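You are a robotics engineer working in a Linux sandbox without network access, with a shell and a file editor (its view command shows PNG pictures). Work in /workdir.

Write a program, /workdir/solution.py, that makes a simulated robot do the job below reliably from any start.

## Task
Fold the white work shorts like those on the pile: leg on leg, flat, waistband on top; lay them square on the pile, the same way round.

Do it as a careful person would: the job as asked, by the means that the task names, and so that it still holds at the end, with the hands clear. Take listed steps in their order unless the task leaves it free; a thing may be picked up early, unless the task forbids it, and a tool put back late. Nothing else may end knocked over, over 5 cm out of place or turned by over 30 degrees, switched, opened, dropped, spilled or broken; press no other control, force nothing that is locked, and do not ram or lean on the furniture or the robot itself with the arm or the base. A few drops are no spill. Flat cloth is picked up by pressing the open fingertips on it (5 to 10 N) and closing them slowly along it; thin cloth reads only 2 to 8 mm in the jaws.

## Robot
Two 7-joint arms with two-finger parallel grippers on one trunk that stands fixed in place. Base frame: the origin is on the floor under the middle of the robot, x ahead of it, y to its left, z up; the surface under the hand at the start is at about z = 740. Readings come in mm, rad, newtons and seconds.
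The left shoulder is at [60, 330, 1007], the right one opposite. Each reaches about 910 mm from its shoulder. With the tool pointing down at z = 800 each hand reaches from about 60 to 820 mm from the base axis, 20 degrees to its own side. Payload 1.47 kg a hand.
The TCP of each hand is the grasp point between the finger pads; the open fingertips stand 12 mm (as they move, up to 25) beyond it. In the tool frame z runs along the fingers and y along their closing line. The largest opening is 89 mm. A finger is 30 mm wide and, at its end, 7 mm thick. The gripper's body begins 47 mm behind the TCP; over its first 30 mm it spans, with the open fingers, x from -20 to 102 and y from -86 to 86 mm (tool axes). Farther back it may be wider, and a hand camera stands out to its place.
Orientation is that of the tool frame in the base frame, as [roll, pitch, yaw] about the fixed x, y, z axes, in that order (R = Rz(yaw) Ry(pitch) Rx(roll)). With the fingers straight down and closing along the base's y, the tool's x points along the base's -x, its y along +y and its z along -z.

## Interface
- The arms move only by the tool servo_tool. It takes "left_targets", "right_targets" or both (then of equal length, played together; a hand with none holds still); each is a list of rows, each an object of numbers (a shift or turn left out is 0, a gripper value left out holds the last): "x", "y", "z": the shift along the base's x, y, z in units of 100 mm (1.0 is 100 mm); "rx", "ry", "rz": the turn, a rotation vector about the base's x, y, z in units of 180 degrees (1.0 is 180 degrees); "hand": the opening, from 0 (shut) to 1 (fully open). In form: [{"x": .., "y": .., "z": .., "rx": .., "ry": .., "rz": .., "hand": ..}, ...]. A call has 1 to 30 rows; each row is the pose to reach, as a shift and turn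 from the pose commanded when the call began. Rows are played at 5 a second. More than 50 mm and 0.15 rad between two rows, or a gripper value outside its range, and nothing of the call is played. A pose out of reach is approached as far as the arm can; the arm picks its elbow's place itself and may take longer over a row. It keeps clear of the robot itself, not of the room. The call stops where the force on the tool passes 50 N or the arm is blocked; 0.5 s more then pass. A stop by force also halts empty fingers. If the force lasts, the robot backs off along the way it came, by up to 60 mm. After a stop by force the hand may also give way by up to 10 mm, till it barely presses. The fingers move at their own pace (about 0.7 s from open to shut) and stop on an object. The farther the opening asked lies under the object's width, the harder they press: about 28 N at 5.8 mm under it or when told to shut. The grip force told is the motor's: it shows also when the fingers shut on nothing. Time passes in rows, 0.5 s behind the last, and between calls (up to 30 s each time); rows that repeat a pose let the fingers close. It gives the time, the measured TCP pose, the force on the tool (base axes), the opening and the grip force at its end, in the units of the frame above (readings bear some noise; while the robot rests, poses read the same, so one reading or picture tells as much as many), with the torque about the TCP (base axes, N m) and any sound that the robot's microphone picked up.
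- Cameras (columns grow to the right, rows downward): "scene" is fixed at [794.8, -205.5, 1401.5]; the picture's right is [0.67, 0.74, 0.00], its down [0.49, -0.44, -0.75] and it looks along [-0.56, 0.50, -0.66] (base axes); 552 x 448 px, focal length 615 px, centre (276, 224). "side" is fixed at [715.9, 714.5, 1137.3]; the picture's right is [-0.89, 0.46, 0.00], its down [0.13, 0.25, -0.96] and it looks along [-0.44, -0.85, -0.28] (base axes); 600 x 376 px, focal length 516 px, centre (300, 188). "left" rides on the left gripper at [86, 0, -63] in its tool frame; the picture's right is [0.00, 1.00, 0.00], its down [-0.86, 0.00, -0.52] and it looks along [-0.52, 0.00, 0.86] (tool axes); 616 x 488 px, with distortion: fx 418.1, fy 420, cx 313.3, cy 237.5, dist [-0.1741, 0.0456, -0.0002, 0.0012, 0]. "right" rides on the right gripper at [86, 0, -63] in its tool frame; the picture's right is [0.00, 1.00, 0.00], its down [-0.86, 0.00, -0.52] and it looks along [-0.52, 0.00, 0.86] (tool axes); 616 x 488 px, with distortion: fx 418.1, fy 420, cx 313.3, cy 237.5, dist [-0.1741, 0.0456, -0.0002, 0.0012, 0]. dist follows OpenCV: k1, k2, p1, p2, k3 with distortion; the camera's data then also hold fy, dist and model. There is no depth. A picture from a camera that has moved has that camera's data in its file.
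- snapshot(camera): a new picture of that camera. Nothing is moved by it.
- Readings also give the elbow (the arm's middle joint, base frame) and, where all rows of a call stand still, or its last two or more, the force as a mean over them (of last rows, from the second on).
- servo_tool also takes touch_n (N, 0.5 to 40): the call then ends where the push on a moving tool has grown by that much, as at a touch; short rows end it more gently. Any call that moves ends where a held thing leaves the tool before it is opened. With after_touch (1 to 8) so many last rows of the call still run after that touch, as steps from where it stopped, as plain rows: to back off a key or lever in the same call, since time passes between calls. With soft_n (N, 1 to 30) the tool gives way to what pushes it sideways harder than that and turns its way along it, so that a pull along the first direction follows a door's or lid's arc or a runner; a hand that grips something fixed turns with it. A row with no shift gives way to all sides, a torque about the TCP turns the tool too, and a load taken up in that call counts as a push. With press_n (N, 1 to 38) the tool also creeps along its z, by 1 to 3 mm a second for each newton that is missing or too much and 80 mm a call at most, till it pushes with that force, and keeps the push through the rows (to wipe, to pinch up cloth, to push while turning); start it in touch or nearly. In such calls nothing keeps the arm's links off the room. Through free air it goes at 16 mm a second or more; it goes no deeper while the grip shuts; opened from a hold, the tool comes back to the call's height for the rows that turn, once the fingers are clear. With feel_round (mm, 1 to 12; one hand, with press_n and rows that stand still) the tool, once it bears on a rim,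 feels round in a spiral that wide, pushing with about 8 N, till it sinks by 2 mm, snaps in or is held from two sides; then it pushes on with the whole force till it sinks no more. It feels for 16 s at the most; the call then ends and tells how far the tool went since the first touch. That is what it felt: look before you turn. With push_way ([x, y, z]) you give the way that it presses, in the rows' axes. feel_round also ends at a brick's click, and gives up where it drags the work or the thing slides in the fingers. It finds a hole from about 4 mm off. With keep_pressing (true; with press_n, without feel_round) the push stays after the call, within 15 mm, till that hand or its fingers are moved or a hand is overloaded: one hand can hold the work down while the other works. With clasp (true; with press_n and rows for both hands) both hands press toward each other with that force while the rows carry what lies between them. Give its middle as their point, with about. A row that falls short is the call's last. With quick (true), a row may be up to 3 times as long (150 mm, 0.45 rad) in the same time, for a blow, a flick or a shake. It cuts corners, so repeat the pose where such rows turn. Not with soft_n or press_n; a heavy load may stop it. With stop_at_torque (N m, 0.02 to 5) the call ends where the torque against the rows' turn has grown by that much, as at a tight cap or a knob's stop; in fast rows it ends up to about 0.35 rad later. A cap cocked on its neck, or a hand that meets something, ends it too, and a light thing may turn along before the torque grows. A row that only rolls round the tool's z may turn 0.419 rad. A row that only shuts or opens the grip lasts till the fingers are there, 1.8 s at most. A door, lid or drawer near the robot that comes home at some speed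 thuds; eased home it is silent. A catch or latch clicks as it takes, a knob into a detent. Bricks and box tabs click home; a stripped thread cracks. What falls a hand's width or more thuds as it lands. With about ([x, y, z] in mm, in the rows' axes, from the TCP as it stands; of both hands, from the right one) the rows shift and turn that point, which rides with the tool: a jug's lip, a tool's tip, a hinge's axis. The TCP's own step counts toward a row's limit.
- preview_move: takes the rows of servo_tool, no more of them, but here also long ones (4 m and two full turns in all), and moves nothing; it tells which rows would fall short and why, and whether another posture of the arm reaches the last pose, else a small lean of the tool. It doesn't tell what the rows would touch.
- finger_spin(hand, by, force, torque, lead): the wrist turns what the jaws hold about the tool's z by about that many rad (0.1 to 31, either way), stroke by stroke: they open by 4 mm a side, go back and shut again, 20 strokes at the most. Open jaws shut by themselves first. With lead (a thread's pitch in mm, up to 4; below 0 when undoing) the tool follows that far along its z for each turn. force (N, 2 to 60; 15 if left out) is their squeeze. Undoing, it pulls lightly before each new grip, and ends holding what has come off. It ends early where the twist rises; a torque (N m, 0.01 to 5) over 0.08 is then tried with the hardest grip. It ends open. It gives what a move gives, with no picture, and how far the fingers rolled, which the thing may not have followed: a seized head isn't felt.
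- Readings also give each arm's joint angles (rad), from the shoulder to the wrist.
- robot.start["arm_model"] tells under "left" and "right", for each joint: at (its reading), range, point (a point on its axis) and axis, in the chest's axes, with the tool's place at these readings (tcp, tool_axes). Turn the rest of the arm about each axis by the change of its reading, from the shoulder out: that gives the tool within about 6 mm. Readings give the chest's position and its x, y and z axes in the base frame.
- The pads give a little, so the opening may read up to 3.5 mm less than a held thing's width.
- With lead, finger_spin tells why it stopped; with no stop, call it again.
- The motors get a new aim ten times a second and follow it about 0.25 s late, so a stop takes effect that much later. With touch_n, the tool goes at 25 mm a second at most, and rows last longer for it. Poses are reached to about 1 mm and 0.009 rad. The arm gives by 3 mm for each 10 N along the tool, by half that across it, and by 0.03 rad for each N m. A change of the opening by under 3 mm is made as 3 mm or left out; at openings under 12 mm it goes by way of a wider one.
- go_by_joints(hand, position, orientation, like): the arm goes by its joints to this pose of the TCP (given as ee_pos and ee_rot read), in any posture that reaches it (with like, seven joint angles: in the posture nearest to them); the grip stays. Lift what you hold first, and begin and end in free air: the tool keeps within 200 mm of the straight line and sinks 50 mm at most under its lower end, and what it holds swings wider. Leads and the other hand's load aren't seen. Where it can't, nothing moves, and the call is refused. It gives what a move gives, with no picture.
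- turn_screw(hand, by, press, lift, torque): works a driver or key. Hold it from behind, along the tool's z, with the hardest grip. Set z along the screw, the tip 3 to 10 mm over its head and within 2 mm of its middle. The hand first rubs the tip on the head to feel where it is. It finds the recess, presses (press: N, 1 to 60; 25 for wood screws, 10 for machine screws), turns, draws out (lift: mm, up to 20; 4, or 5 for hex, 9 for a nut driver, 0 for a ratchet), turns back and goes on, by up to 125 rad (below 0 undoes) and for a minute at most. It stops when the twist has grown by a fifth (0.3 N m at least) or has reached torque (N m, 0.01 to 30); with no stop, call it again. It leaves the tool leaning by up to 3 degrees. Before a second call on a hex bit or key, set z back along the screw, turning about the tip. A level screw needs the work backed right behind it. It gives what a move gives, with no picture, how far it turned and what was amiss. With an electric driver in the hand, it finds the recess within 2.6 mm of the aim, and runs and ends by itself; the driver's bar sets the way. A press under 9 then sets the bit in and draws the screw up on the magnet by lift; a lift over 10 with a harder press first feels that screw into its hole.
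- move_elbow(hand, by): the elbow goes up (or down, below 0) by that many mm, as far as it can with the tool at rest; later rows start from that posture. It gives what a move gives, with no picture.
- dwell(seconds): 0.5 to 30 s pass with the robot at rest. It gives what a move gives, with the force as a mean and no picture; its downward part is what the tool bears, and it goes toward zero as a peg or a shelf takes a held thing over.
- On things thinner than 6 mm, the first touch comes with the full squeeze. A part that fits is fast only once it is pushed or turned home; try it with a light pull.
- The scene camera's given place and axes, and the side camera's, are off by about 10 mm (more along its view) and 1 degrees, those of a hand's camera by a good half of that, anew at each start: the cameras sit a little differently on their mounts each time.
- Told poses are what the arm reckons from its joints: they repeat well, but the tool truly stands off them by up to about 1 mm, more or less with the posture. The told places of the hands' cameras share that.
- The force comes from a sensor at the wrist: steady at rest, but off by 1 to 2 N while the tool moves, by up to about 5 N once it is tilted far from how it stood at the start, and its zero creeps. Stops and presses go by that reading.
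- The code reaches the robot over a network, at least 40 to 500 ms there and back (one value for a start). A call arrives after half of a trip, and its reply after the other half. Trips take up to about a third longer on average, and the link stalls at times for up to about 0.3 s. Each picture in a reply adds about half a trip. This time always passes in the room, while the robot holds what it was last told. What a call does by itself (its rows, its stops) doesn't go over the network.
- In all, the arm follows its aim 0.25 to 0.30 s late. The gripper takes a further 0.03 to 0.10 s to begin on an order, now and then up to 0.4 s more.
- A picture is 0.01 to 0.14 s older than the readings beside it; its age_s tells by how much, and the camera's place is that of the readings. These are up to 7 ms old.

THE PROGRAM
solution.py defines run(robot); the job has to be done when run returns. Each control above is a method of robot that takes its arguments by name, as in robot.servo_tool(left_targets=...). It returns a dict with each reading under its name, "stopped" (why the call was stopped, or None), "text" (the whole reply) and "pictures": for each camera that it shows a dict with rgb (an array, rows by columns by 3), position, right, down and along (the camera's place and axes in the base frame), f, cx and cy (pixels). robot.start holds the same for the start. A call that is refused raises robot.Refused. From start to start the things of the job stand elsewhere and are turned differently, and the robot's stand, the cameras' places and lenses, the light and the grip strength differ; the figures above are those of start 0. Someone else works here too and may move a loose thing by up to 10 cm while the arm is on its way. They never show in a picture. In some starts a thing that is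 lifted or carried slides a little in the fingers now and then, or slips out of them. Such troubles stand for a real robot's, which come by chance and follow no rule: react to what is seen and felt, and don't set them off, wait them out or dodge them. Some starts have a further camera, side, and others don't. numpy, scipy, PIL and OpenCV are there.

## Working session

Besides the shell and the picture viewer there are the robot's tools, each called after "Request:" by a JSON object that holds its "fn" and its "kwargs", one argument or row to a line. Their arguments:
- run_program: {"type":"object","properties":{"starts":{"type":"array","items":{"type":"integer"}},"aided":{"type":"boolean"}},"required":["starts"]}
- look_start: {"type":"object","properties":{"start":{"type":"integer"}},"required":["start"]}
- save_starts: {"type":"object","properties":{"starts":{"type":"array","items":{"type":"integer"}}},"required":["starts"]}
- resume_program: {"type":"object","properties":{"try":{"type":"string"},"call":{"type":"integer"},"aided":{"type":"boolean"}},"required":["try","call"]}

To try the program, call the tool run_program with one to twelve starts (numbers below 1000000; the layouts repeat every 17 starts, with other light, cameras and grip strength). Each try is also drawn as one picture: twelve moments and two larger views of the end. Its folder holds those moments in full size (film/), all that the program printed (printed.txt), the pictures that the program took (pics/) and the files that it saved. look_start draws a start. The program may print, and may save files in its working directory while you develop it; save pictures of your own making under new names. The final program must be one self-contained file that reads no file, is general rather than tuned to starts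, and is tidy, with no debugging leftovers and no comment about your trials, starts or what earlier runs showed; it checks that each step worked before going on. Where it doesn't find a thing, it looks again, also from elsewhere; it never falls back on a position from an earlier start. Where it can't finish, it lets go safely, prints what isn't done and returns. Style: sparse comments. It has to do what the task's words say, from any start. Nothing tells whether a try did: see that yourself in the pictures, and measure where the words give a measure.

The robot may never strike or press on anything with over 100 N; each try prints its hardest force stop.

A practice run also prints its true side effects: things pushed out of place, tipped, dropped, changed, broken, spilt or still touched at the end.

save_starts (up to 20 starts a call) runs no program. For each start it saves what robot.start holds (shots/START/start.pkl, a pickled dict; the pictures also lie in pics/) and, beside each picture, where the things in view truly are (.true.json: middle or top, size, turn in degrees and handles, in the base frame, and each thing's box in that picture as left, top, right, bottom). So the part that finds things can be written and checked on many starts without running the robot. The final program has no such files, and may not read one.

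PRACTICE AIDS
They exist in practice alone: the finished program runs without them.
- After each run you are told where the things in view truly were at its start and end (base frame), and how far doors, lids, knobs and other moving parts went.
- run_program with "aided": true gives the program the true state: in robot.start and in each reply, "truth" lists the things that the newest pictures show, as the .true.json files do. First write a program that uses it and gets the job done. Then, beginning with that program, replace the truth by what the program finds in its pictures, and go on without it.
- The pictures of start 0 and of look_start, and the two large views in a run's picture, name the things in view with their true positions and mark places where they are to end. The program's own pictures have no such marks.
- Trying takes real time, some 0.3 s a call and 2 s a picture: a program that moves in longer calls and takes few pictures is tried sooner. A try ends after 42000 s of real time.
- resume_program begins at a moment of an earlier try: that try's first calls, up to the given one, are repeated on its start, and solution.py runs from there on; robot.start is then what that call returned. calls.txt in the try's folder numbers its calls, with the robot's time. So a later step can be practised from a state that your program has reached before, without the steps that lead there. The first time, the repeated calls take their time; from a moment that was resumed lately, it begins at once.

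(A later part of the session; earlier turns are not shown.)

```bash
cd /workdir && cat solution.py | head -520
```

```text
"""Spreads the work shorts, folds them leg on leg and lays them, folded across, on the pile."""
from contextlib import suppress
from functools import cached_property
from types import SimpleNamespace

import cv2
import numpy as np
from scipy.ndimage import gaussian_filter1d, grey_closing, map_coordinates, maximum_filter1d
from scipy.optimize import least_squares, minimize
from scipy.spatial.transform import Rotation as Rot

HANDS = ('left', 'right')
SIDE = {'left': 1, 'right': -1}
SHOULDER = {h: np.array([60., 330. * SIDE[h]]) for h in HANDS}
TABLE, TABLE_DEPTH, PILE_TOP = 740., 640., 772.
TIP = 22.  # shut fingertips beyond the TCP
CAMERA = np.array([86., 0., -63.])
GRIPPER = np.array([[x, y, z] for x in (-20, 102) for y in (-86, 86) for z in (-47, -77)]
                   + [[x, y, -200] for x in (-65, 65) for y in (-65, 65)], float)
FINGERS_IN_VIEW = [np.array([[0, 300], [150, 300], [200, 345], [200, 488], [0, 488]]),
                   np.array([[616, 300], [470, 300], [420, 345], [420, 488], [616, 488]])]
# Outline of a folded pair, as (toward the waistband, toward the middle fold).
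FOLDED = np.array([[135, 154], [133, -36], [95, -36], [65, -54], [65, -130], [52, -130],
                   [52, -147], [-103, -134], [-132, -119], [-131, 154]], float)
FOLD_LENGTH = 254.
# The fingertips' way while laying (distance from where they end, height over the pile), and that end on the pile.
LAY = [(FOLD_LENGTH + 5, 290), (FOLD_LENGTH - 5, 245), (186, 191), (118, 132), (50, 67), (0, 20)]
LAY_END = np.array([-102., 133.])
ATTEMPTS, PATIENCE = 20, 750.  # no further attempt after so many seconds


class Trouble(Exception):
    """A step did not work."""


def norm(v):
    return np.linalg.norm(v, axis=-1)


def unit(v):
    return np.asarray(v, float) / max(norm(v), 1e-9)


def vec(a):
    return np.array([np.cos(a), np.sin(a)])


def ang(v):
    return np.arctan2(v[1], v[0])


def left_of(v):
    return np.array([-v[1], v[0]])


def wrap(a, period=2 * np.pi):
    return (a + period / 2) % period - period / 2


def axes(a):
    return np.array([vec(a), left_of(vec(a))])


# A pose is [x, y, z, yaw, lean x, lean y]; without lean the fingers point straight down.

def pose(xy, z, yaw, lean=(0, 0)):
    return np.array([xy[0], xy[1], z, yaw, lean[0], lean[1]], float)


def orient(p):
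    return Rot.from_rotvec([p[5], -p[4], 0]) * Rot.from_euler('xz', [np.pi, p[3]])


def bearing(h, xy):
    return ang(xy[:2] - SHOULDER[h])


def span(h, p):
    """Shoulder to wrist; the arm is straight at 650."""
    z = orient(p).apply([0, 0, 1])
    d = p[:3] - 247 * z - np.r_[SHOULDER[h], 1007]
    return np.hypot(d @ z, norm(d - (d @ z) * z) - 76)


def hold(h, xy, z, yaw, lean=(0, 0), limit=628):
    """The pose that has the fingertips here, leaning as much as the reach asks."""
    p, out = pose(xy, z, yaw, lean), vec(bearing(h, xy))
    while True:
        p[:3] = np.r_[xy, z] - TIP * orient(p).apply([0, 0, 1])
        if span(h, p) < limit or p[4:] @ out > 1.0 + .3 * min(1, (z - TABLE) / 300):
            break
        p[4:] += .03 * out
    p[2] = max(p[2], TABLE + 12 - orient(p).apply(GRIPPER)[:, 2].min())
    return p


def jaws(h, xy, along, yaw=None):
    """The pose for a pinch that closes along a line, with both fingertips down."""
    yaw = bearing(h, xy) if yaw is None else yaw
    p = pose(xy, TABLE + 28, yaw + wrap(ang(along) + np.pi / 2 - yaw, np.pi))
    out = vec(p[3]) * np.sign(vec(p[3]) @ vec(bearing(h, xy)))
    while span(h, p) > 635 and norm(p[4:]) < .75:
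        p[4:] += .03 * out
        p[:2] = xy - 25 * p[4:]
    return p


def eye(h, xy, height, yaw):
    """The pose that shows this point in the part of the picture that the fingers leave free."""
    out = vec(bearing(h, xy))
    for back in range(0, 500, 15):
        p = pose(xy, 0, yaw, .36 * vec(yaw) + np.arctan2(back, height) * out)
        p[:3] = np.r_[xy - back * out, TABLE + height] - orient(p).apply(CAMERA)
        if span(h, p) < 625:
            break
    return p


def parked(h):
    return pose([370, 425 * SIDE[h] - 25], 1150, 0, (.5, 0))


class View:
    """A picture from a hand's camera."""

    def __init__(self, data, mount=np.zeros(6)):
        self.data = data
        told = np.c_[data['right'], data['down'], data['along']]
        self.place = data['position'] + told @ mount[:3]
        self.axes = told @ Rot.from_rotvec(mount[3:] / 500).as_matrix()
        self.lens = np.array([[data['f'], 0, data['cx']], [0, data['fy'], data['cy']], [0, 0, 1]])

    def pixels(self, xy, z):
        q = (np.concatenate([xy, np.full_like(xy[..., :1], z)], -1) - self.place) @ self.axes
        x, y = np.moveaxis(q[..., :2] / np.maximum(q[..., 2:], 1), -1, 0)
        k1, k2, p1, p2, k3 = self.data['dist']
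        r = np.minimum(x * x + y * y, 4)
        g = 1 + r * (k1 + r * (k2 + r * k3))
        n = [x * g + 2 * p1 * x * y + p2 * (r + 2 * x * x), y * g + p1 * (r + 2 * y * y) + 2 * p2 * x * y]
        return np.stack(n, -1) * self.lens.diagonal()[:2] + self.lens[:2, 2]

    def points(self, uv, z):
        n = cv2.undistortPoints(np.asarray(uv, float).reshape(-1, 1, 2), self.lens, np.array(self.data['dist']))
        ray = np.c_[n[:, 0], np.ones(len(n))] @ self.axes.T
        return (self.place + ray * (z - self.place[2]) / np.minimum(ray[:, 2:], -.05))[:, :2]

    def sample(self, image, xy, z):
        uv = self.pixels(xy, z)
        return map_coordinates(image, [uv[..., 1], uv[..., 0]], order=1, output=float)

    def colours(self, blur):
        return np.log(cv2.GaussianBlur(self.data['rgb'].astype(np.float32), (0, 0), blur) + 4)

    def clear(self):
        mask = np.pad(np.ones(np.array(self.data['rgb'].shape[:2]) - 8, np.uint8), 4)
        return cv2.fillPoly(mask, FINGERS_IN_VIEW, 0)

    def cloth(self, edge):
        """Mask of what is white and lies on the brown table."""
        colours = self.colours(.9)
        tint, blue = colours[..., 0] - colours[..., 2], colours[..., 2]
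        x = self.points(np.indices(tint.shape)[::-1].transpose(1, 2, 0), TABLE)[:, 0].reshape(tint.shape)
        table = (x > edge + 6) & (x < edge + TABLE_DEPTH) & (self.clear() > 0)
        wood = table & (tint > .42)
        if wood.sum() < 500:
            return np.zeros(tint.shape, np.uint8)
        pale = table & (tint < np.median(tint[wood]) - .3) & (blue > np.median(blue[wood]) + .3)
        if pale.sum() < 500:
            return np.zeros(tint.shape, np.uint8)
        white = np.median(blue[pale])
        floor = np.where(table, min(np.median(blue[wood]) + .1, white - .9), white - .42)
        mask = (tint < .55 * np.median(tint[pale]) + .45 * np.median(tint[wood])) & (blue > floor)
        mask &= (x > edge - 45) & (x < edge + TABLE_DEPTH) & (cv2.dilate(self.clear(), disk(7)) > 0)
        return cv2.morphologyEx(mask.astype(np.uint8), cv2.MORPH_OPEN, disk(5))

    @cached_property
    def shade(self):
        return self.colours(.5)[..., 1]

    def stitching(self, start, band, down, length, slant):
        """Darkness of the waistband's stitch line, if an edge that runs along `band` is the waistband's."""
        strips = [start + grid(np.arange(8, 60, .5), np.arange(6, length)) @ [down, band + s * down]
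                  for s in np.arange(-slant, slant + .01, .05)]
        shades = gaussian_filter1d(self.sample(self.shade, np.array(strips), TABLE + 8), 2, axis=2)
        dips = grey_closing(shades, (1, 19, 1)) - shades
        dips = np.minimum(dips, .12) * (maximum_filter1d(dips, 21, axis=1) < .2)
        lines = np.percentile(gaussian_filter1d(dips, 4, axis=1), 35, axis=2)
        return (lines[:, 46:78].max(1) - np.median(lines, 1)).max()

    def specks(self, edge):
        """Pixel places of the table top's light specks."""
        colours = self.colours(.5)
        tint = cv2.medianBlur(np.clip((colours[..., 0] - colours[..., 2]) * 200, 0, 255).astype(np.uint8), 15)
        wood = cv2.erode((tint > 84).astype(np.uint8) & self.clear(), disk(9))
        light = colours[..., 1] + colours[..., 2]
        d = cv2.GaussianBlur(light, (0, 0), 1.1) - cv2.GaussianBlur(light, (0, 0), 4)
        v, u = np.nonzero((d == cv2.dilate(d, disk(7))) & (d > .2) & (wood > 0))
        v, u = (k[np.argsort(-d[v, u])[:200]] for k in (v, u))
        if not len(u):
            return np.zeros((1, 2))
        before, after = np.c_[d[v, u - 1], d[v - 1, u]], np.c_[d[v, u + 1], d[v + 1, u]]
        uv = np.c_[u, v] + (before - after) / (2 * (before + after - 2 * d[v, u, None]) - 1e-6)
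        return uv[self.points(uv, TABLE)[:, 0] > edge + 10]


def disk(n):
    return cv2.getStructuringElement(cv2.MORPH_ELLIPSE, (n, n))


def grid(xs, ys):
    return np.stack(np.meshgrid(xs, ys, indexing='ij'), -1).astype(float)


def table_edge(views):
    xs, steps = np.arange(100, 520, 2.), []
    for view in views:
        red = view.sample(view.colours(1)[..., 0], grid(xs, view.place[1] + np.arange(-120, 120, 4)), TABLE)
        steps.append(np.where(red[:-4] > 0, red[4:] - red[:-4], 0))
    return xs[2 + np.argmax(np.percentile(np.hstack(steps), 30, axis=1))]


def mount_error(pictures, edge):
    """Shift and turn of a camera on its mount that make the table's specks agree between pictures."""
    specks = [View(p).specks(edge) for p in pictures]

    def on_table(mount):
        return [View(p, mount).points(s, TABLE) for p, s in zip(pictures, specks)]

    def misfit(mount):
        seen = on_table(mount)
        miss = np.concatenate([seen[i][a] - seen[j][b] for i, j, a, b in pairs])
        return np.r_[(miss / np.sqrt(1 + norm(miss)[:, None] * 5 / radius)).ravel(), mount * .15]

    mount = np.zeros(6)
    for radius in (32, 8, 3):
        seen, pairs = on_table(mount), []
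        for i in range(len(seen)):
            for j in range(i):
                shift = seen[i][:, None] - seen[j]
                a, b = np.nonzero(norm(shift) < radius)
                like = np.c_[shift[a, b], seen[i][a] * .03]
                votes = (norm(like[:, None] - like) < 3.5).sum(1)
                agreed = votes >= max(4, .6 * votes.max(initial=0) * (radius > 10))
                pairs.append((i, j, a[agreed], b[agreed]))
        if sum(len(p[2]) for p in pairs) < 15:
            return np.zeros(6)
        mount = least_squares(misfit, mount).x
    return mount if np.abs(mount).max() < 35 else np.zeros(6)


def resample(polygon, step):
    closed = np.r_[polygon, polygon[:1]]
    run = np.r_[0, np.cumsum(norm(np.diff(closed, axis=0)))]
    return np.stack([np.interp(np.arange(0, run[-1], step), run, c) for c in closed.T], -1)


def find_pile(view, edge):
    """Place (x, y, turn) of the folded pairs' outline, and how well it fits, up to 1."""
    signed = cv2.GaussianBlur((view.cloth(edge) * 2. - 1) * view.clear(), (0, 0), 1.5)
    rim = resample(FOLDED, 8)
    inward = np.array([left_of(unit(d)) for d in np.roll(rim, 1, 0) - np.roll(rim, -1, 0)])

    def fit(place, depth):
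        inside, outside = (view.sample(signed, place[..., None, :2] + (rim + d * inward) @ turn, PILE_TOP)
                           for d in (depth, -depth) for turn in [axes(place.flat[2])])
        return (inside - outside).mean(-1) / 2

    spots = grid(np.arange(edge + 130, edge + 520, 14), view.place[1] + np.arange(-400, 400, 14)).reshape(-1, 2)
    spots = spots[view.sample(signed, spots, PILE_TOP) > .5]
    if not len(spots):
        return None, 0
    tries = np.array([np.c_[spots, np.full(len(spots), a)] for a in np.arange(-.8, .81, .1)])
    place = tries.reshape(-1, 3)[np.argmax([fit(t, 16) for t in tries])]
    for depth in (10, 4, 1):
        first = place + np.r_[[np.zeros(3)], np.diag([depth, depth, depth / 200])]
        place = minimize(lambda p: -fit(p, depth), place, method='Nelder-Mead', options={'initial_simplex': first}).x
    return place, fit(place, 10)


def waist_corners(view, outline, sure=False):
    """Square corners with the waistband's stitching, as (score, tip, along band, along seam).

    Sure ones also show a long run of the stitching and of the side seam."""
    n = len(outline)
    ahead, behind = np.roll(outline, -14, 0) - outline, np.roll(outline, 14, 0) - outline
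    bend = np.arctan2(ahead[:, 0] * behind[:, 1] - ahead[:, 1] * behind[:, 0], (ahead * behind).sum(1)) % (2 * np.pi)
    free = view.sample(view.clear(), outline, TABLE + 8) > .99
    found = []
    for i in np.nonzero(bend < (2.35 if sure else 2.2))[0]:
        if bend[i] > bend[np.arange(i - 12, i + 13) % n].min() or not free[np.arange(i - 25, i + 26) % n].all():
            continue
        a, b = (outline[(i + way * np.arange(90)) % n] for way in (1, -1))
        da, db = (unit(s[13:20].mean(0) - s[4:10].mean(0)) for s in (a, b))
        square = np.exp(-((np.arccos(da @ db) - 1.66) / .3) ** 2)
        if square < .05:
            continue
        tip = a[4:20].mean(0) + da * np.linalg.solve(np.c_[da, -db], b[4:20].mean(0) - a[4:20].mean(0))[0]
        sharp = 1 / (1 + (norm(outline - tip).min() / 2.6) ** 4)
        for seam, band, down in ((a, db, da), (b, da, db)):
            outward = (seam[38] - tip) @ unit(down * (down @ band) - band)
            straight = np.exp(-(max(outward - 2, 0) / 3) ** 2)
            if not sure or ((seam[-1] - tip) @ down > 62 and view.stitching(tip, band, down, 70, .3) > .02):
                stitched = np.tanh(40 * view.stitching(tip, band, down, 20, .3))
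                found.append((stitched * square * sharp * straight, (tip + outline[i]) / 2, band, down))
    return sorted(found, key=lambda c: -c[0])


def waistband(view, outline):
    """The corners of the waistband, if it is the far edge of this outline."""
    left, right = (np.argmax(outline @ (1, .8 * SIDE[h])) for h in HANDS)
    edge = np.roll(outline, -right, 0)[:(left - right) % len(outline) + 1]
    if not 290 < norm(edge[-1] - edge[0]) < len(edge) < 430:
        return None
    starts = np.linspace(12, len(edge) - 83, 5).astype(int)
    runs = [unit(edge[i + 70] - edge[i]) for i in starts]
    if np.median([view.stitching(edge[i], run, left_of(run), 70, .1) for i, run in zip(starts, runs)]) > .014:
        return {'left': edge[-1], 'right': edge[0]}


def extreme(outline, near, way, radius=50):
    close = outline[norm(outline - near) < radius]
    if not len(close):
        raise Trouble('a corner of the shorts is not where it was laid')
    return close[np.argmax(close @ way)]


class Arms:
    """Moves, pinches and pictures."""

    def __init__(self, robot):
        self.robot, self.state = robot, robot.start
        self.mount = {h: np.zeros(6) for h in HANDS}

    def at(self, h):
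        place, turn = np.array(self.state[h + '_ee_pos']), Rot.from_euler('xyz', self.state[h + '_ee_rot'])
        z = turn.apply([0, 0, 1])
        lean = np.arccos(np.clip(-z[2], -1, 1)) * unit(z[:2])
        yaw = ang((Rot.from_rotvec([-lean[1], lean[0], 0]) * turn).apply([1, 0, 0]))
        return np.r_[place, bearing(h, place) + wrap(yaw - bearing(h, place)), lean]

    def tip(self, h):
        p = self.at(h)
        return p[:3] + TIP * orient(p).apply([0, 0, 1])

    def holds(self, h):
        return 1.2 < self.state[h + '_width'] < 25

    def move(self, *goals, step=46, opening=None, **options):
        """Through these poses, each {hand: pose}; True if nothing stopped it."""
        now = {h: self.at(h) for goal in goals for h in goal}
        rows = []
        for goal in goals:
            shift = {h: goal.get(h, now[h]) - now[h] for h in now}
            turn = .36 if options.get('quick') else .115
            n = int(max(1 + max(norm(d[:3]) / step, norm(d[3:]) / turn) for d in shift.values()))
            rows += [{h: now[h] + shift[h] * (i + 1) / n for h in now} for i in range(n)]
            now = rows[-1]
        for first in range(0, len(rows), 30):
            targets = {}
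            for h in now:
                start = self.at(h)
                steps = [np.r_[(r[h] - start)[:3] / 100, (orient(r[h]) * orient(start).inv()).as_rotvec() / np.pi]
                         for r in rows[first:first + 30]]
                hand = {} if opening is None else {'hand': opening}
                targets[h + '_targets'] = [dict(zip(('x', 'y', 'z', 'rx', 'ry', 'rz'), s.tolist()), **hand) for s in steps]
            try:
                self.state = self.robot.servo_tool(**targets, **options)
            except self.robot.Refused:
                return False
            if self.state['stopped']:
                return False
        return True

    def carry(self, *goals, **options):
        for h in goals[-1]:
            self.tuck_elbow(h)
        done = all(self.holds(h) for h in goals[-1]) and self.move(*goals, **options)
        if not all(self.holds(h) for h in goals[-1]):
            raise Trouble('the cloth slipped out of the fingers')
        if not done or any(norm((self.at(h) - p)[:3]) > 25 for h, p in goals[-1].items()):
            raise Trouble('an arm did not get through')

    def tuck_elbow(self, h):
        outward = SIDE[h] * left_of(vec(bearing(h, self.at(h))))
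        if (self.state[h + '_elbow'][:2] - SHOULDER[h]) @ outward > 80:
            with suppress(self.robot.Refused):
                self.state = self.robot.move_elbow(hand=h, by=200)

    def travel(self, goal, opening=1):
        """With empty hands, one after the other; long ways go by the joints, which keeps the elbow up."""
        for h, p in goal.items():
            way, facing = p - self.at(h), bearing(h, p)
            if norm(way[:3]) > 100 or norm(way[3:]) > .3 or abs(self.state[h + '_joint angles'][2]) > .8:
                upright = [-SIDE[h] * facing, 0, 0, 1.9, 0, 1.3, SIDE[h] * wrap(p[3] - facing)]
                with suppress(self.robot.Refused):
                    self.state = self.robot.go_by_joints(hand=h, position=p[:3].tolist(), like=np.clip(upright, -3, 3).tolist(),
                                                         orientation=orient(p).as_euler('xyz').tolist())
                    if self.state['stopped']:
                        raise Trouble('an arm did not get through')
        self.move(goal, goal, goal, step=120, quick=True, opening=opening)

    def grip(self, hands, opening, **options):
        self.state = self.robot.servo_tool(**{h + '_targets': [{'hand': opening}] for h in hands}, **options)

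    def pinch(self, goal, opening=.55, surface=TABLE):
        """Presses the open fingertips on the cloth and shuts them; True if each hand has cloth."""
        def at(z):
            return {h: np.r_[p[:2], surface + z, p[3:]] for h, p in goal.items()}

        self.travel({h: hold(h, p[:2], surface + 130, p[3], p[4:]) for h, p in goal.items()}, opening)
        self.move(at(80), at(60), step=60, quick=True)
        if any(norm((self.at(h) - p)[:3]) > 12 for h, p in at(60).items()):
            raise Trouble('the cloth is out of reach')
        for h in goal:
            self.move({h: at(10)[h]}, step=5, touch_n=4)
        self.grip(goal, 0, press_n=7)
        return all(self.holds(h) for h in goal)

    def release(self, ways, opening=.45):
        """Opens these hands and draws each off, first a little along its way."""
        self.grip(ways, opening)
        now = {h: (self.tip(h), self.at(h)) for h in ways}
        self.move(*[{h: hold(h, t[:2] + np.multiply(ways[h], off), t[2] + up, p[3], p[4:], 645) for h, (t, p) in now.items()}
                    for off, up in ((22, 28), (28, 110))])

    def picture(self, h):
        return View(self.robot.snapshot(camera=h)['pictures'][h], self.mount[h])

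    def look(self, h, xy, height, yaw=None, alone=True):
        goal = {k: parked(k) for k in HANDS if alone and k != h}
        goal[h] = eye(h, xy, height, bearing(h, xy) if yaw is None else yaw)
        self.travel(goal)
        return self.picture(h)


class Job:
    def __init__(self, robot):
        self.arms = Arms(robot)
        self.edge = self.room = self.pile = self.home = self.shorts = None
        self.lifted, self.retakes = False, 0

    def survey(self):
        """Finds the table's edge, the pile, the shorts and the free room, and calibrates the cameras."""
        arms, pictures = self.arms, {h: [] for h in HANDS}

        def both(left, right):
            arms.travel({'left': eye('left', *left), 'right': eye('right', *right)})
            for h in HANDS:
                pictures[h].append(arms.picture(h).data)

        arms.travel({h: parked(h) for h in HANDS})
        both((np.array([500., 420]), 600, 0), (np.array([500., -180]), 600, 0))
        self.edge = table_edge([View(pictures[h][0]) for h in HANDS])
        middle = self.edge + 260
        both((np.array([middle, 480]), 420, -.9), (np.array([middle, -250]), 400, .9))
        both((np.array([middle, 330]), 480, .7), (np.array([middle, -450]), 500, -.4))
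        arms.mount = {h: mount_error(pictures[h], self.edge) for h in HANDS}
        views = [View(p, arms.mount[h]) for h in HANDS for p in pictures[h]]
        self.edge = table_edge(views[::3])
        self.pile = max((find_pile(v, self.edge) for v in views[::3]), key=lambda f: f[1])[0]
        self.locate_pile()
        if not self.locate_shorts(views[::3]):
            raise Trouble('the shorts were not found')
        things = [o for o in self.outlines(views[3::2], 100)
                  if o[:, 1].mean() < self.shorts[1] - 230 and self.edge < o[:, 0].mean() < self.edge + 540]
        self.room = max([o[:, 1].max() + 30 for o in things] + [-620])

    def locate_pile(self):
        spots = [] if self.pile is None else [self.pile]
        for spot in spots + [np.array([self.edge + 280, y, 0]) for y in (600, 300, 0)]:
            place, fit = find_pile(self.arms.look('left', spot[:2], 520, spot[2]), self.edge)
            if fit > .5 and norm(place[:2] - spot[:2]) > 40:
                place, fit = find_pile(self.arms.look('left', place[:2], 520, place[2]), self.edge)
            if fit > .8:
                self.pile = place
                return
        raise Trouble('the pile was not found')

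    def locate_shorts(self, views=()):
        """True if the shorts lie on the table."""
        def largest(views):
            seen = [(cv2.contourArea(o.astype(np.float32)), o.mean(0)) for o in self.outlines(views)]
            seen = [s for s in seen if s[1][1] < self.pile[1] + 100 and s[1][0] > self.edge]
            return max(seen, key=lambda s: s[0], default=(0, None))

        area, self.shorts = largest(views)
        for h, y in (('left', 100), ('right', -250), ('left', 400)):
            if area < 25000:
                area, self.shorts = largest([self.arms.look(h, np.array([self.edge + 280, y]), 600, 0)])
        return area >= 25000

    def pile_outline(self):
        return self.pile[:2] + FOLDED @ axes(self.pile[2])

    def outlines(self, views, least=3000, z=TABLE + 8, with_pile=False):
        """Outlines of white things, counter-clockwise, a point for each mm."""
        origin = np.array([self.edge - 50, -850])
        spots = origin + grid(np.arange(TABLE_DEPTH + 50), np.arange(1850))
        seen = np.zeros(spots.shape[:2])
        for view in views:
            mask = view.cloth(self.edge)
            if not with_pile:
                pile = view.pixels(resample(self.pile_outline(), 20), PILE_TOP - 8).astype(np.int32)
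                mask &= 1 - cv2.dilate(cv2.fillPoly(np.zeros_like(mask), [pile], 1), disk(25))
            seen = np.maximum(seen, view.sample(mask, spots, z))
        contours = cv2.findContours((seen > .4).astype(np.uint8), cv2.RETR_EXTERNAL, cv2.CHAIN_APPROX_NONE)[0]
        return [resample(origin + gaussian_filter1d(c[:, 0, ::-1] * 1., 1, axis=0, mode='wrap'), 1)
                for c in contours if cv2.contourArea(c) > least]

    def outline(self, views, near, **options):
        seen = self.outlines(views, **options)
        if not seen:
            raise Trouble('the shorts are not in view')
        return max(seen, key=lambda o: cv2.pointPolygonTest(o.astype(np.float32), tuple(map(float, near)), True))

    def place_to_spread(self):
        """Middle of the waistband of the spread shorts."""
        low, high = self.room + 350, self.pile_outline()[:, 1].min() - 320
        return np.array([max(730, self.edge + 500), max(min(0, high), min(low, high + 35))])
```

```bash
cd /workdir && sed -n 520,944p solution.py
```

```text
    def take(self, h, xy, along, inward, yaw=None, **options):
        other = HANDS[h == 'left']
        if not self.arms.holds(other) and norm((self.arms.at(other) - parked(other))[:3]) > 20:
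            self.arms.travel({other: parked(other)})
        for deeper in (0, 7, 14):
            if self.arms.pinch({h: jaws(h, xy + deeper * inward, along, yaw)}, **options):
                return
            self.arms.release({h: -inward})
        raise Trouble('the fingers got no cloth')

    def inspect(self, tip):
        view = self.arms.look('left', tip, 290)
        return [c for c in waist_corners(view, self.outline([view], tip)) if norm(c[1] - tip) < 25]

    def find_first_corner(self):
        for _ in range(3):
            view = self.arms.look('left', self.shorts, 520)
            outline = self.outline([view], self.shorts)
            moved, self.shorts = norm(outline.mean(0) - self.shorts), outline.mean(0)
            if moved < 60:
                break
        tips = []
        for _, tip, _, _ in waist_corners(view, outline):
            if all(norm(tip - t) > 10 for t in tips) and tip[0] > self.edge + 25 and norm(tip - SHOULDER['left']) < 850:
                tips.append(tip)
        seen = [c for tip in tips[:3] for c in self.inspect(tip)]
        best = max(seen, key=lambda c: c[0], default=[0])
        again = self.inspect(best[1]) if best[0] > .22 else []
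        return again[0][1:] if again and again[0][0] > .12 else None

    def take_first_corner(self, tip, band, seam):
        """Returns the yaw at which the held waistband runs off to the right."""
        facing, inward = bearing('left', tip), unit(band + seam)
        for spot, ridge in ((tip + 5 * band + 9 * seam, band), (tip + 9 * inward, unit(band - seam))):
            turn = wrap(-np.pi / 2 - ang(ridge))
            off = wrap(np.pi / 2 - turn - facing)
            yaw = facing + (off if abs(off) < 2.1 else wrap(off, np.pi))
            if span('left', jaws('left', spot, left_of(ridge), yaw)) < 640:
                break
        self.take('left', spot, left_of(ridge), left_of(ridge) * np.sign(left_of(ridge) @ seam), yaw)
        return wrap(self.arms.at('left')[3] + turn)

    def place_to_hang(self):
        return np.array([max(300, self.edge + 20), max(self.room + 130, self.place_to_spread()[1] - 220, -230)])

    def trail(self, path, way, yaw):
        """Hangs the shorts from the left hand and trails them over the table, by (ahead, aside, z, lean)."""
        arms, start, self.lifted = self.arms, self.place_to_hang(), True
        if arms.tip('left')[2] < 840:
            arms.carry({'left': hold('left', arms.tip('left')[:2], 870, arms.at('left')[3])})
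        arms.carry(*[{'left': hold('left', start + (a, b) @ way, z, yaw, -lean * way[0], 622)}
                     for a, b, z, lean in [(0, 0, 1395, 0)] + path])

    def throw_down(self):
        arms, start = self.arms, self.place_to_hang()
        way = axes(np.arcsin(np.clip((self.pile_outline()[:, 1].min() - 60 - start[1]) / 620, .5, .88)))
        self.trail([(300, 0, 1080, 0), (620, 0, 780, 0)], way, .3)
        self.shorts = start + 330 * way[0]
        arms.release({'left': way[0]})

    def take_tip(self, h, outline, i):
        inward = left_of(unit(outline[(i + 25) % len(outline)] - outline[i - 25]))
        along = inward if norm(outline[i] - SHOULDER[h]) < 680 else left_of(vec(bearing(h, outline[i])))
        self.take(h, outline[i] + 8 * inward, along, inward)

    def within_reach(self, outline, hands):
        """Which points of an outline one of these hands can pinch, clear of the other things."""
        pile = self.pile_outline().astype(np.float32)
        free = [cv2.pointPolygonTest(pile, tuple(p), True) < -30 for p in outline]
        near = np.min([norm(outline - SHOULDER[h]) for h in hands], 0) < 800
        return near & free & (outline[:, 0] > self.edge + 15) & (outline[:, 1] > self.room + 10)

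    def open_out(self, outline):
        """Stretches the shorts between their farthest tip and the one opposite, and lays them down toward the robot.

        Repeated, this brings the hems into the hands, and the waistband comes to lie free at the far side."""
        arms, y, usable = self.arms, self.place_to_spread()[1], self.within_reach(outline, HANDS)
        self.lifted, self.retakes = True, 0
        far = np.argmax(outline[:, 0] * usable)
        other = np.argmax(norm((outline - outline[far]) * (.6, 1)) * usable)
        ends = dict(zip(HANDS, sorted((far, other), key=lambda i: -outline[i, 1])))
        chord = outline[ends['left']] - outline[ends['right']]
        if chord[1] < 200 or not all(self.within_reach(outline, [h])[i] for h, i in ends.items()):
            usable = self.within_reach(outline, ['left'])
            self.take_tip('left', outline, np.argmax(norm(outline - outline.mean(0)) * usable))
            return self.throw_down()
        for h in HANDS:
            self.take_tip(h, outline, ends[h])
        tips, yaws = {h: arms.tip(h)[:2] for h in HANDS}, {h: arms.at(h)[3] + np.pi / 2 - ang(chord) for h in HANDS}
        x, end, half = min(self.edge + 560, 790), max(self.edge + 45, 310), min(norm(chord) / 2 - 30, 250)
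        depth = min(abs(chord[0]), 440)

        def tipped(near, angle):
            lift = {h: .95 * depth * vec(angle) * (ends[h] == far) for h in HANDS}
            return {h: hold(h, np.array([near + lift[h][0], tips[h][1]]), 850 + lift[h][1], arms.at(h)[3]) for h in HANDS}

        def both(x, z, half):
            return {h: hold(h, np.array([x, y + SIDE[h] * half]), z, yaws[h], limit=622) for h in HANDS}

        # Tipping the far end over toward the robot sheds a flap that lies on top.
        near = outline[other, 0]
        arms.carry(tipped(near, .3), tipped(near + 30, 1.1), tipped(490, 2.1), both(x - 250, 1260, half))
        arms.move(both(x - 250, 1260, 275), step=5, touch_n=4)
        half = (arms.tip('left') - arms.tip('right'))[1] / 2 - 8
        arms.carry(both(x, 1260, half), both(x, 1235, half), both(x - 300, 950, half), both(end, 768, half))
        arms.release({h: (-.5, SIDE[h]) for h in HANDS})
        self.shorts = np.array([end + 220, y])

    def take_off_pile(self):
        spot = self.pile[:2] + (10, 0) @ axes(self.pile[2])
        self.take('left', spot, left_of(vec(bearing('left', spot))), np.zeros(2), opening=.4, surface=PILE_TOP)
        self.throw_down()

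    def retake_waist(self):
        """Takes both waist corners of shorts that have been lifted before, once these lie free."""
        if not self.locate_shorts():
            self.take_off_pile()
        views = self.overview(self.shorts)
        outline = self.outline(views, self.shorts)
        corners = waistband(views[0], outline)
        if not corners or self.retakes > 1:
            self.open_out(outline)
            raise Trouble('the waistband did not come free')
        far, left = axes(ang(corners['left'] - corners['right']) - np.pi / 2)
        self.retakes += 1
        for h in HANDS:
            self.take(h, corners[h] - 3 * SIDE[h] * left - 14 * far, left, -SIDE[h] * left)
        return {h: self.arms.at(h)[3] - ang(far) for h in HANDS}

    def take_second_corner(self, yaw):
        """Trails the shorts so that the far end of the waistband lies free, and takes it."""
        arms, way = self.arms, axes(np.pi / 2 - .5)
        for turn in (-.93, -.45, -1.3, -.7) if yaw > 0 else (-.15, .2, -.5, 0):
            self.trail([(300, 0, 1130, 0), (370, -125, 1090, 0), (500, -85, 950, .25), (600, 0, 860, .5)], way, yaw + turn)
            near, grip = self.place_to_hang() + (350, -150) @ way, arms.tip('left')[:2]
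            view = arms.look('right', near, 450, alone=False)
            for score, tip, band, seam in waist_corners(view, self.outline([view], near), sure=True):
                if score > .03 and 240 < norm(grip - tip) < 390 and band @ unit(grip - tip) > .5 and seam @ left_of(band) > 0:
                    turn = wrap(np.pi / 2 - ang(band))
                    self.take('right', tip + 14 * band + 8 * seam, left_of(band), seam, -np.pi / 2 - turn)
                    return arms.at('right')[3] + turn
            arms.travel({'right': parked('right')})
        raise Trouble('the second corner of the waistband was not found')

    def lay_flat(self, yaws):
        """Hangs the shorts from both waist corners, stretches the waistband and lays them down."""
        arms, (x, y) = self.arms, self.place_to_spread()

        def both(x, z, half, lean=0):
            return {h: hold(h, np.array([x, y + SIDE[h] * half]), z, yaws[h], (lean, 0), 622) for h in HANDS}

        tips = {h: arms.tip(h)[:2] for h in HANDS}
        middle = (tips['left'] + tips['right']) / 2
        half, near = min(150, norm(tips['left'] - middle)), max(250, x - 520)
        arms.carry({h: hold(h, t + 15 * unit(middle - t), 880, arms.at(h)[3]) for h, t in tips.items()},
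                   both(near, 1245, half, .2))
        arms.move(both(near, 1245, 195, .2), step=5, touch_n=5)
        half = (arms.tip('left') - arms.tip('right'))[1] / 2 - 3
        arms.carry(both(near + 45, 1200, half, .1), both(x - 230, 980, half), both(x - 15, 765, half))
        arms.release({h: (1, .3 * SIDE[h]) for h in HANDS})
        return {h: np.array([x, y + SIDE[h] * (half + 10)]) for h in HANDS}

    def overview(self, middle):
        h = 'left' if middle[1] > -60 else 'right'
        return [self.arms.look(h, middle + (x, 0), 560, 0) for x in (110, -130)]

    def measure_flat(self, corners):
        """Corners and axes of the spread shorts, and how much each leg lacks of its width."""
        middle = (corners['left'] + corners['right']) / 2 - (240, 0)
        outline = self.outline(self.overview(middle), middle + (100, 0))
        waist = {h: extreme(outline, corners[h], (1, SIDE[h])) for h in HANDS}
        frame = axes(ang(waist['left'] - waist['right']) - np.pi / 2)
        flat = SimpleNamespace(waist=waist, frame=frame, top=(waist['left'] + waist['right']) / 2, hem={}, lack={})
        up, across = ((outline - flat.top) @ frame.T).T
        if norm(waist['left'] - waist['right']) < 300 or not 430 < -up.min() < 540:
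            raise Trouble('the shorts did not open')
        for h in HANDS:
            out = across * SIDE[h]
            cuts = [np.sort(np.r_[0, out[(np.abs(up - u) < .7) & (out > -8)]]) for u in (-220, -320, -380, -435)]
            widths = [c[-1] - max(c[c < c[-1] - 50], default=0) for c in cuts]
            flat.lack[h] = max(np.subtract((250, 262, 257, 250), widths))
            flat.hem[h] = outline[np.argmax(out - up)]
        return flat

    def smooth_leg(self, h, flat):
        """Pulls a leg out straight by the corner of its hem."""
        arms, far, out = self.arms, flat.frame[0], SIDE[h] * flat.frame[1]
        self.take(h, flat.hem[h] - 4 * out + 17 * far, out, -out)
        start, to, yaw = arms.tip(h)[:2], flat.top - 441 * far + 290 * out, arms.at(h)[3]
        arms.carry(*[{h: hold(h, start + (to - start) * t, z, yaw)} for t, z in ((.25, 772), (.75, 772), (1, 762))], step=30)
        arms.release({h: out})
        return self.measure_flat(flat.waist)

    def untuck(self, h, flat):
        """Lifts a hem beside its corner and drags it inward, so that a corner that is turned under rolls out."""
        arms, far, out = self.arms, flat.frame[0], SIDE[h] * flat.frame[1]
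        self.take(h, flat.hem[h] - 80 * out + 15 * far, out, far)
        start, yaw = arms.tip(h)[:2] + 10 * far, arms.at(h)[3]
        arms.carry(*[{h: hold(h, start - inward * out, z, yaw)} for inward, z in ((10, 880), (20, 830), (80, 770))], step=30)
        arms.release({h: -far})
        return self.measure_flat(flat.waist)

    def take_waist(self):
        corner = self.find_first_corner()
        if not corner:
            self.open_out(self.outline(self.overview(self.shorts), self.shorts))
            raise Trouble('no corner of the waistband was found')
        yaw = self.take_first_corner(*corner)
        return {'left': yaw, 'right': self.take_second_corner(yaw)}

    def spread(self):
        corners = self.lay_flat(self.retake_waist() if self.lifted else self.take_waist())
        self.shorts = (corners['left'] + corners['right']) / 2 - (240, 0)
        flat = self.measure_flat(corners)
        if max(flat.lack.values()) > 200:
            self.retakes += 1
            raise Trouble('the shorts did not open')
        for h in HANDS:
            swung = h == 'right' and (flat.top - flat.hem[h]) @ flat.frame[1] < 275
            if flat.lack[h] > 22 or swung:
                flat = self.smooth_leg(h, flat)
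            if flat.lack[h] > 25:
                flat = self.smooth_leg(h, self.untuck(h, flat))
        if max(flat.lack.values()) > 25:
            raise Trouble('the shorts did not lie flat')
        return flat

    def flip(self, h, to, rise, turn=0):
        """Carries the pinched corner over in an arc."""
        start, yaw = self.arms.tip(h)[:2], self.arms.at(h)[3]
        self.arms.carry(*[{h: hold(h, start + (to - start) * (1 - np.cos(t)) / 2 - (18 * np.sin(t), 0),
                                   765 + rise * np.sin(t), yaw + turn * t / np.pi)}
                          for t in np.linspace(0, np.pi, 7)[1:]])

    def fold_leg_on_leg(self, flat):
        arms, (far, left), waist, middle, hem = self.arms, flat.frame, flat.waist, flat.top, flat.hem['right']
        h = min(HANDS, key=lambda k: max(norm(c - SHOULDER[k]) for c in waist.values()))
        self.take(h, waist['left'] - 2 * left - 14 * far, left, -left)
        self.flip(h, waist['right'] + 32 * left + 9 * far, 130)
        arms.release({h: -left})
        outline = self.outline(self.overview(middle - 240 * far), middle - 200 * far - 80 * left)
        corner = extreme(outline, middle - 280 * far + 230 * left, left, 130)
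        self.take(h, corner - 8 * left, left, -left)
        self.flip(h, hem + 18 * far + 9 * left, 165, -np.pi / 4)
        arms.release({h: -.4 * (far + left)})
        return middle - 235 * far - 140 * left

    def measure_half(self, middle):
        """Ends of the line along which the halved shorts are to be folded across, and how far the waist juts past it."""
        outline = self.outline(self.overview(middle), middle)
        top, corner = (outline[np.argmax(outline @ way)] for way in ((1, 1.2), (1, -.35)))
        xs = top[0] - np.arange(40, 240, 20)
        slope = np.polyfit(xs, [outline[np.abs(outline[:, 0] - x) < 2, 1].max(initial=-999) for x in xs], 1)
        frame = axes(np.arctan(slope[0]))
        local = (outline - top) @ frame.T
        if not (430 < -local[:, 0].min() < 520 and 275 < np.ptp(local[:, 1]) < 360 and local[:, 1].max() < 35):
            raise Trouble('the legs do not lie on each other')
        seam = outline[local[:, 1] < -200]
        outer = seam[np.argmin(np.abs(norm(seam - corner) - np.hypot(FOLD_LENGTH + 8, 85)))]
        inner = top + (-FOLD_LENGTH, local[np.abs(local[:, 0] + 235) < 15, 1].max()) @ frame
        return inner, outer, max(0, (top - inner) @ unit(inner - outer))

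    def aside(self, pile, gap):
        """How far to the right of its way to this pile the right hand has to stay for its reach."""
        far, left = axes(pile[2])

        def reaches(s, z, aside):
            xy = pile[:2] + (LAY_END[0] + s) * far + (LAY_END[1] - gap - aside) * left
            return span('right', hold('right', xy, PILE_TOP + z, np.pi / 2, limit=645)) < 646

        needs = [next((o for o in range(0, 200, 10) if reaches(s, z, o)), 200) for s, z in LAY]
        return np.maximum.accumulate(needs[::-1])[::-1]

    def shove(self, goal):
        """Slides the pile to this place by pushing its side with both open fingertips."""
        arms, way = self.arms, axes(goal[2]) @ (goal - self.pile)[:2]
        side, half, slant = (1, 158, 0) if way[1] < 0 else (-1, 147, -.1)
        contact, out = side * np.array([half * way[0] / way[1], half + 15]), side * axes(goal[2] + slant)[1]
        first, last = (p[:2] + contact @ axes(p[2]) for p in (self.pile, goal))
        start = jaws('left', first + 35 * out, left_of(out), ang(out))
        if side < 0:
            start[4:] = -.25 * out

        def at(xy, z):
            return {'left': np.r_[xy - 12 * start[4:], z, start[3:]]}

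        arms.travel({'right': parked('right'), 'left': hold('left', start[:2], TABLE + 140, start[3], start[4:])})
        arms.move(at(first + 35 * out, TABLE + 80), at(first + 35 * out, TABLE + 35), step=30)
        arms.move(at(first + 35 * out, TABLE), step=5, touch_n=4)
        z = arms.at('left')[2] + 4
        pushed = z < TABLE + 38 and arms.move(at(first + 30 * out, z), at(first, z), at(last, z), step=14)
        here = arms.tip('left')[:2]
        arms.move(at(here + 25 * out, z + 15), at(here + 30 * out, z + 130))
        if not pushed:
            raise Trouble('the pile could not be slid')
        self.pile = goal

    def bring_pile_near(self, gap, clear):
        """Both hands have to reach the pile; where they do not, it is slid nearer for the time being."""
        if (self.aside(self.pile, gap) <= (130, 110, 40, 10, 0, 0)).all():
            return
        places = [self.pile + np.r_[d * vec(self.pile[2] - np.pi / 2 - a), 0] for d in range(40, 400, 20) for a in (0, .15, .3)]
        places = [p for p in places if ((p[:2] + FOLDED @ axes(p[2])).min(0) > (self.edge + 10, clear)).all()]
        if places:
            self.home = self.pile if self.home is None else self.home
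            self.shove(min(places, key=lambda p: self.aside(p + (5, 10, 0), gap).sum()))
            self.locate_pile()

    def put_pile_back(self):
        for _ in range(2):
            if self.home is None:
                return
            self.shove(self.home)
            place, fit = find_pile(self.arms.look('left', self.home[:2], 520, self.home[2]), self.edge)
            if fit > .7 and abs((place - self.home)[:2] @ axes(place[2])[1]) > 25:
                self.pile = place
            else:
                self.home = None
        if self.home is not None:
            raise Trouble('the pile is not back in its place')

    def lay_on_pile(self, inner, outer, jut):
        """Lifts the halved shorts along the cross fold and trails them onto the pile, waistband first."""
        arms, across, (far, left) = self.arms, unit(inner - outer), axes(self.pile[2] - .012)
        offsets = self.aside(self.pile, norm(inner - outer) - 38)
        if offsets[0] > 160 or offsets[-1] > 10:
            raise Trouble('the pile is out of reach')
        spots = {'left': inner - 19 * across, 'right': outer + 22 * across}
        for opening in (.75, .9):
            if arms.pinch({h: jaws(h, xy, left_of(across), 1) for h, xy in spots.items()}, opening):
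                break
            arms.release({h: (0, 0) for h in HANDS}, opening)
        else:
            raise Trouble('the fingers got no cloth')
        tips = {h: arms.tip(h)[:2] for h in HANDS}
        gap = norm(tips['left'] - tips['right']) + 3
        yaws = {h: arms.at(h)[3] - ang(across) for h in HANDS}

        def both(xy, z, across):
            return {h: hold(h, xy - across * gap * (h == 'right'), z, yaws[h] + ang(across), limit=645) for h in HANDS}

        end = self.pile[:2] + LAY_END @ (far, left) - .6 * jut * left
        ways = [both(end + s * far - o * left, PILE_TOP + z, left) for (s, z), o in zip(LAY, offsets)]
        arms.carry(both(tips['left'], 850, across), both(tips['left'] - 40 * left_of(across), 1085, across))
        arms.carry(ways[0])
        arms.carry(*ways[1:])
        arms.release({h: -.5 * far for h in HANDS}, .4)
        arms.travel({'right': hold('right', np.array([420., 50]), 1000, .8)})

    def pat_down(self):
        """Flattens the cross fold and the corner of the waistband, where they were pinched."""
        arms, frame = self.arms, axes(self.pile[2])
        for spot in ((-108, -95), (-108, 10), (-108, 118), (105, -5)):
            p = jaws('left', self.pile[:2] + spot @ frame, frame[1])
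            above = {'left': hold('left', p[:2], PILE_TOP + 90, p[3], p[4:])}
            arms.travel(above, .4)
            arms.move({'left': np.r_[p[:2], PILE_TOP + 75, p[3:]]})
            arms.move({'left': np.r_[p[:2], PILE_TOP + 24, p[3:]]}, step=5, touch_n=10)
            arms.move(above, step=30)

    def overhang(self):
        """How far the shorts stand out over the pile's far, left, near and right edges."""
        view = self.arms.look('left', self.pile[:2], 560, self.pile[2])
        local = (self.outline([view], self.pile[:2], z=PILE_TOP + 18, with_pile=True) - self.pile[:2]) @ axes(self.pile[2]).T
        return np.r_[local.max(0) - FOLDED.max(0), FOLDED.min(0) - local.min(0)]

    def let_go(self):
        """Lays down whatever is held and parks the hands."""
        arms = self.arms

        def clear(hands):
            for h in hands:
                if arms.tip(h)[2] < 850:
                    arms.release({h: (0, 0)})
                elif arms.state[h + '_width'] < 25:
                    arms.grip([h], 1)
            if hands:
                arms.travel({h: parked(h) for h in hands[::-1]})

        holding = [h for h in HANDS if arms.holds(h)]
        clear([h for h in HANDS if h not in holding])
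        if holding == ['left']:
            tried(self.throw_down)
        tips = {h: arms.tip(h) for h in holding if arms.holds(h)}
        if tips and max(t[2] for t in tips.values()) > 840:
            shift = self.place_to_spread() - np.mean([t[:2] for t in tips.values()], 0)
            arms.move(*[{h: hold(h, t[:2] + shift - (back, 0), z, arms.at(h)[3]) for h, t in tips.items()}
                        for back, z in ((380, 1150), (60, 790))])
            self.shorts = self.place_to_spread() - (220, 0)
        if tips:
            arms.release({h: (0, 0) for h in tips})
        clear(holding)

    def fold(self):
        inner, outer, jut = self.measure_half(self.fold_leg_on_leg(self.spread()))
        self.locate_pile()
        self.bring_pile_near(norm(inner - outer) - 38, inner[1] + 70)
        self.lay_on_pile(inner, outer, jut)
        self.pat_down()
        if self.overhang().max() > 26:
            raise Trouble('the shorts do not lie square on the pile')


def tried(*steps):
    """Runs the steps in turn; returns what went wrong, if anything."""
    try:
        for step in steps:
            step()
    except Trouble as trouble:
        return str(trouble)


def run(robot):
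    job = Job(robot)
    trouble = tried(job.survey) and tried(job.survey)
    for _ in range(0 if trouble else ATTEMPTS):
        trouble = tried(job.fold)
        untidy = tried(job.let_go, job.put_pile_back) and tried(job.let_go, job.put_pile_back)
        if untidy or not trouble or job.arms.state['time'] > PATIENCE:
            trouble = ', and '.join(filter(None, (trouble, untidy)))
            break
    tried(job.let_go)
    if trouble:
        print(f'Not done: {trouble}.')
```

```bash
cd /workdir && ls runs/016_start126 runs/016_start126/film && wc -l runs/016_start126/calls.txt && ls runs/016_start126/pics | wc -l && cat ev2.py && cat ev3.py
```

```text
runs/016_start126:
calls.txt
film
film.png
pics
printed.txt
solution.py

runs/016_start126/film:
00_0s.png
01_39s.png
02_76s.png
03_112s.png
04_160s.png
05_226s.png
06_358s.png
07_497s.png
08_650s.png
09_763s.png
10_894s.png
11_1043s.png
542 runs/016_start126/calls.txt
138
import sys, glob, numpy as np, cv2, tools, re
from main import *
from ld import patch, label
# unaided runs: packet in the true frame of the pile's top pair
TRUE={0:(506,550,4),1:(517,533,16),2:(509,604,-20),3:(575,303,-9),4:(447,506,16),5:(464,398,-2),6:(435,399,18),7:(596,423,15),8:(508,662,20),9:(468,496,21),10:(517,493,-21),11:(636,322,-10),12:(482,509,3),13:(614,336,-5),14:(580,460,2),15:(493,601,0),16:(535,703,17)}
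MOVED=eval(sys.argv[2]) if len(sys.argv)>2 else {}
def cams(r):
    P={h:sorted(glob.glob(f'{r}/pics/*_{h}.png'))[1:] for h in HANDS}
    D={h:[tools.load(f) for f in P[h][:3]] for h in HANDS}
    edge=table_edge([View(D[h][0]) for h in HANDS])
    M={h:mount_error(D[h],edge) for h in HANDS}
    return P,M,table_edge([View(D[h][0],M[h]) for h in HANDS])
if __name__=='__main__':
    ims=[]
    for r in sorted(glob.glob(f'runs/{sys.argv[1]}_start*')):
        k=int(r.split('start')[-1]); P,M,edge=cams(r)
        v=View(tools.load(P['left'][-1]),M['left']); x,y,a=MOVED.get(k,TRUE[k%17]); A=axes(np.radians(a)); c=np.array([x,y],float); S=210
        j=Job.__new__(Job); j.edge=edge
        try:
            loc=(j.outline([v],c,z=790,with_pile=True)-c)@A.T
            over=np.r_[loc.max(0)-(139,158.5),(-139,-158.5)-loc.min(0)].round().astype(int).tolist()
        except Trouble: over=None
        print(k,k%17,'over true box far,left,near,right',over,open(r+'/printed.txt').read().strip())
        im=patch([v],c,A,np.arange(S-20,-S+20,-1.),np.arange(S,-S,-1.),790)
        px=lambda b,a:(int(S-b),int(S-20-a))
        for m,col in ((0,(0,255,0)),(15,(255,255,0)),(-25,(0,200,255))): cv2.rectangle(im,px(158.5+m,139+m),px(-158.5-m,-139-m),col,1)
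        ims.append(label(im,f'{k}({k%17}) {over}'))
    tools.save('pics/s1.png',tools.grid(ims,4,ims[0].shape[1],ims[0].shape[0]))
import sys, glob, numpy as np, cv2, tools
from main import *
from ld import patch, label
sys.argv=sys.argv[:2]
from ev2 import cams, TRUE
ims=[]
for r in sorted(glob.glob(f'runs/{sys.argv[1]}_start*')):
    k=int(r.split('start')[-1]); P,M,edge=cams(r)
    if 'Not done' in open(r+'/printed.txt').read(): continue
    V=[View(tools.load(f),M['left']) for f in P['left'][-5:]]
    # overhang look: the last one taken from 560 mm up
    i=max(n for n,v in enumerate(V) if abs(v.data['position'][2]-1300)<12)
    place,fit=find_pile(V[i-1],edge); A=axes(place[2]); t=TRUE[k%17]
    off=(np.array(t[:2])-place[:2])@A.T
    c=place[:2]+np.array([1.5,1.])@A
    j=Job.__new__(Job); j.edge=edge
    loc=(j.outline([V[i]],c,z=790,with_pile=True)-c)@A.T
    over=np.r_[loc.max(0)-(139,158.5),(-139,-158.5)-loc.min(0)].round().astype(int).tolist()
    print(k,k%17,'look',i-5,'fit %.2f'%fit,'true start - found',off.round(1),'%.1f deg'%(t[2]-np.degrees(place[2])),'over',over,'size',np.ptp(loc,axis=0).round())
    if i<4:
      for v,z in ((V[i-1],772),(V[i],790)):
        S=210; im=patch([v],c,A,np.arange(S-20,-S+20,-1.),np.arange(S,-S,-1.),z)
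        px=lambda b,a:(int(S-b),int(S-20-a))
        for m,col in ((0,(0,255,0)),(15,(255,255,0)),(-25,(0,200,255))): cv2.rectangle(im,px(158.5+m,139+m),px(-158.5-m,-139-m),col,1)
        ims.append(label(im,f'{k}({k%17}) {over if z>780 else "bare pile"}'))
tools.save('pics/s1.png',tools.grid(ims,4,ims[0].shape[1],ims[0].shape[0]))
```

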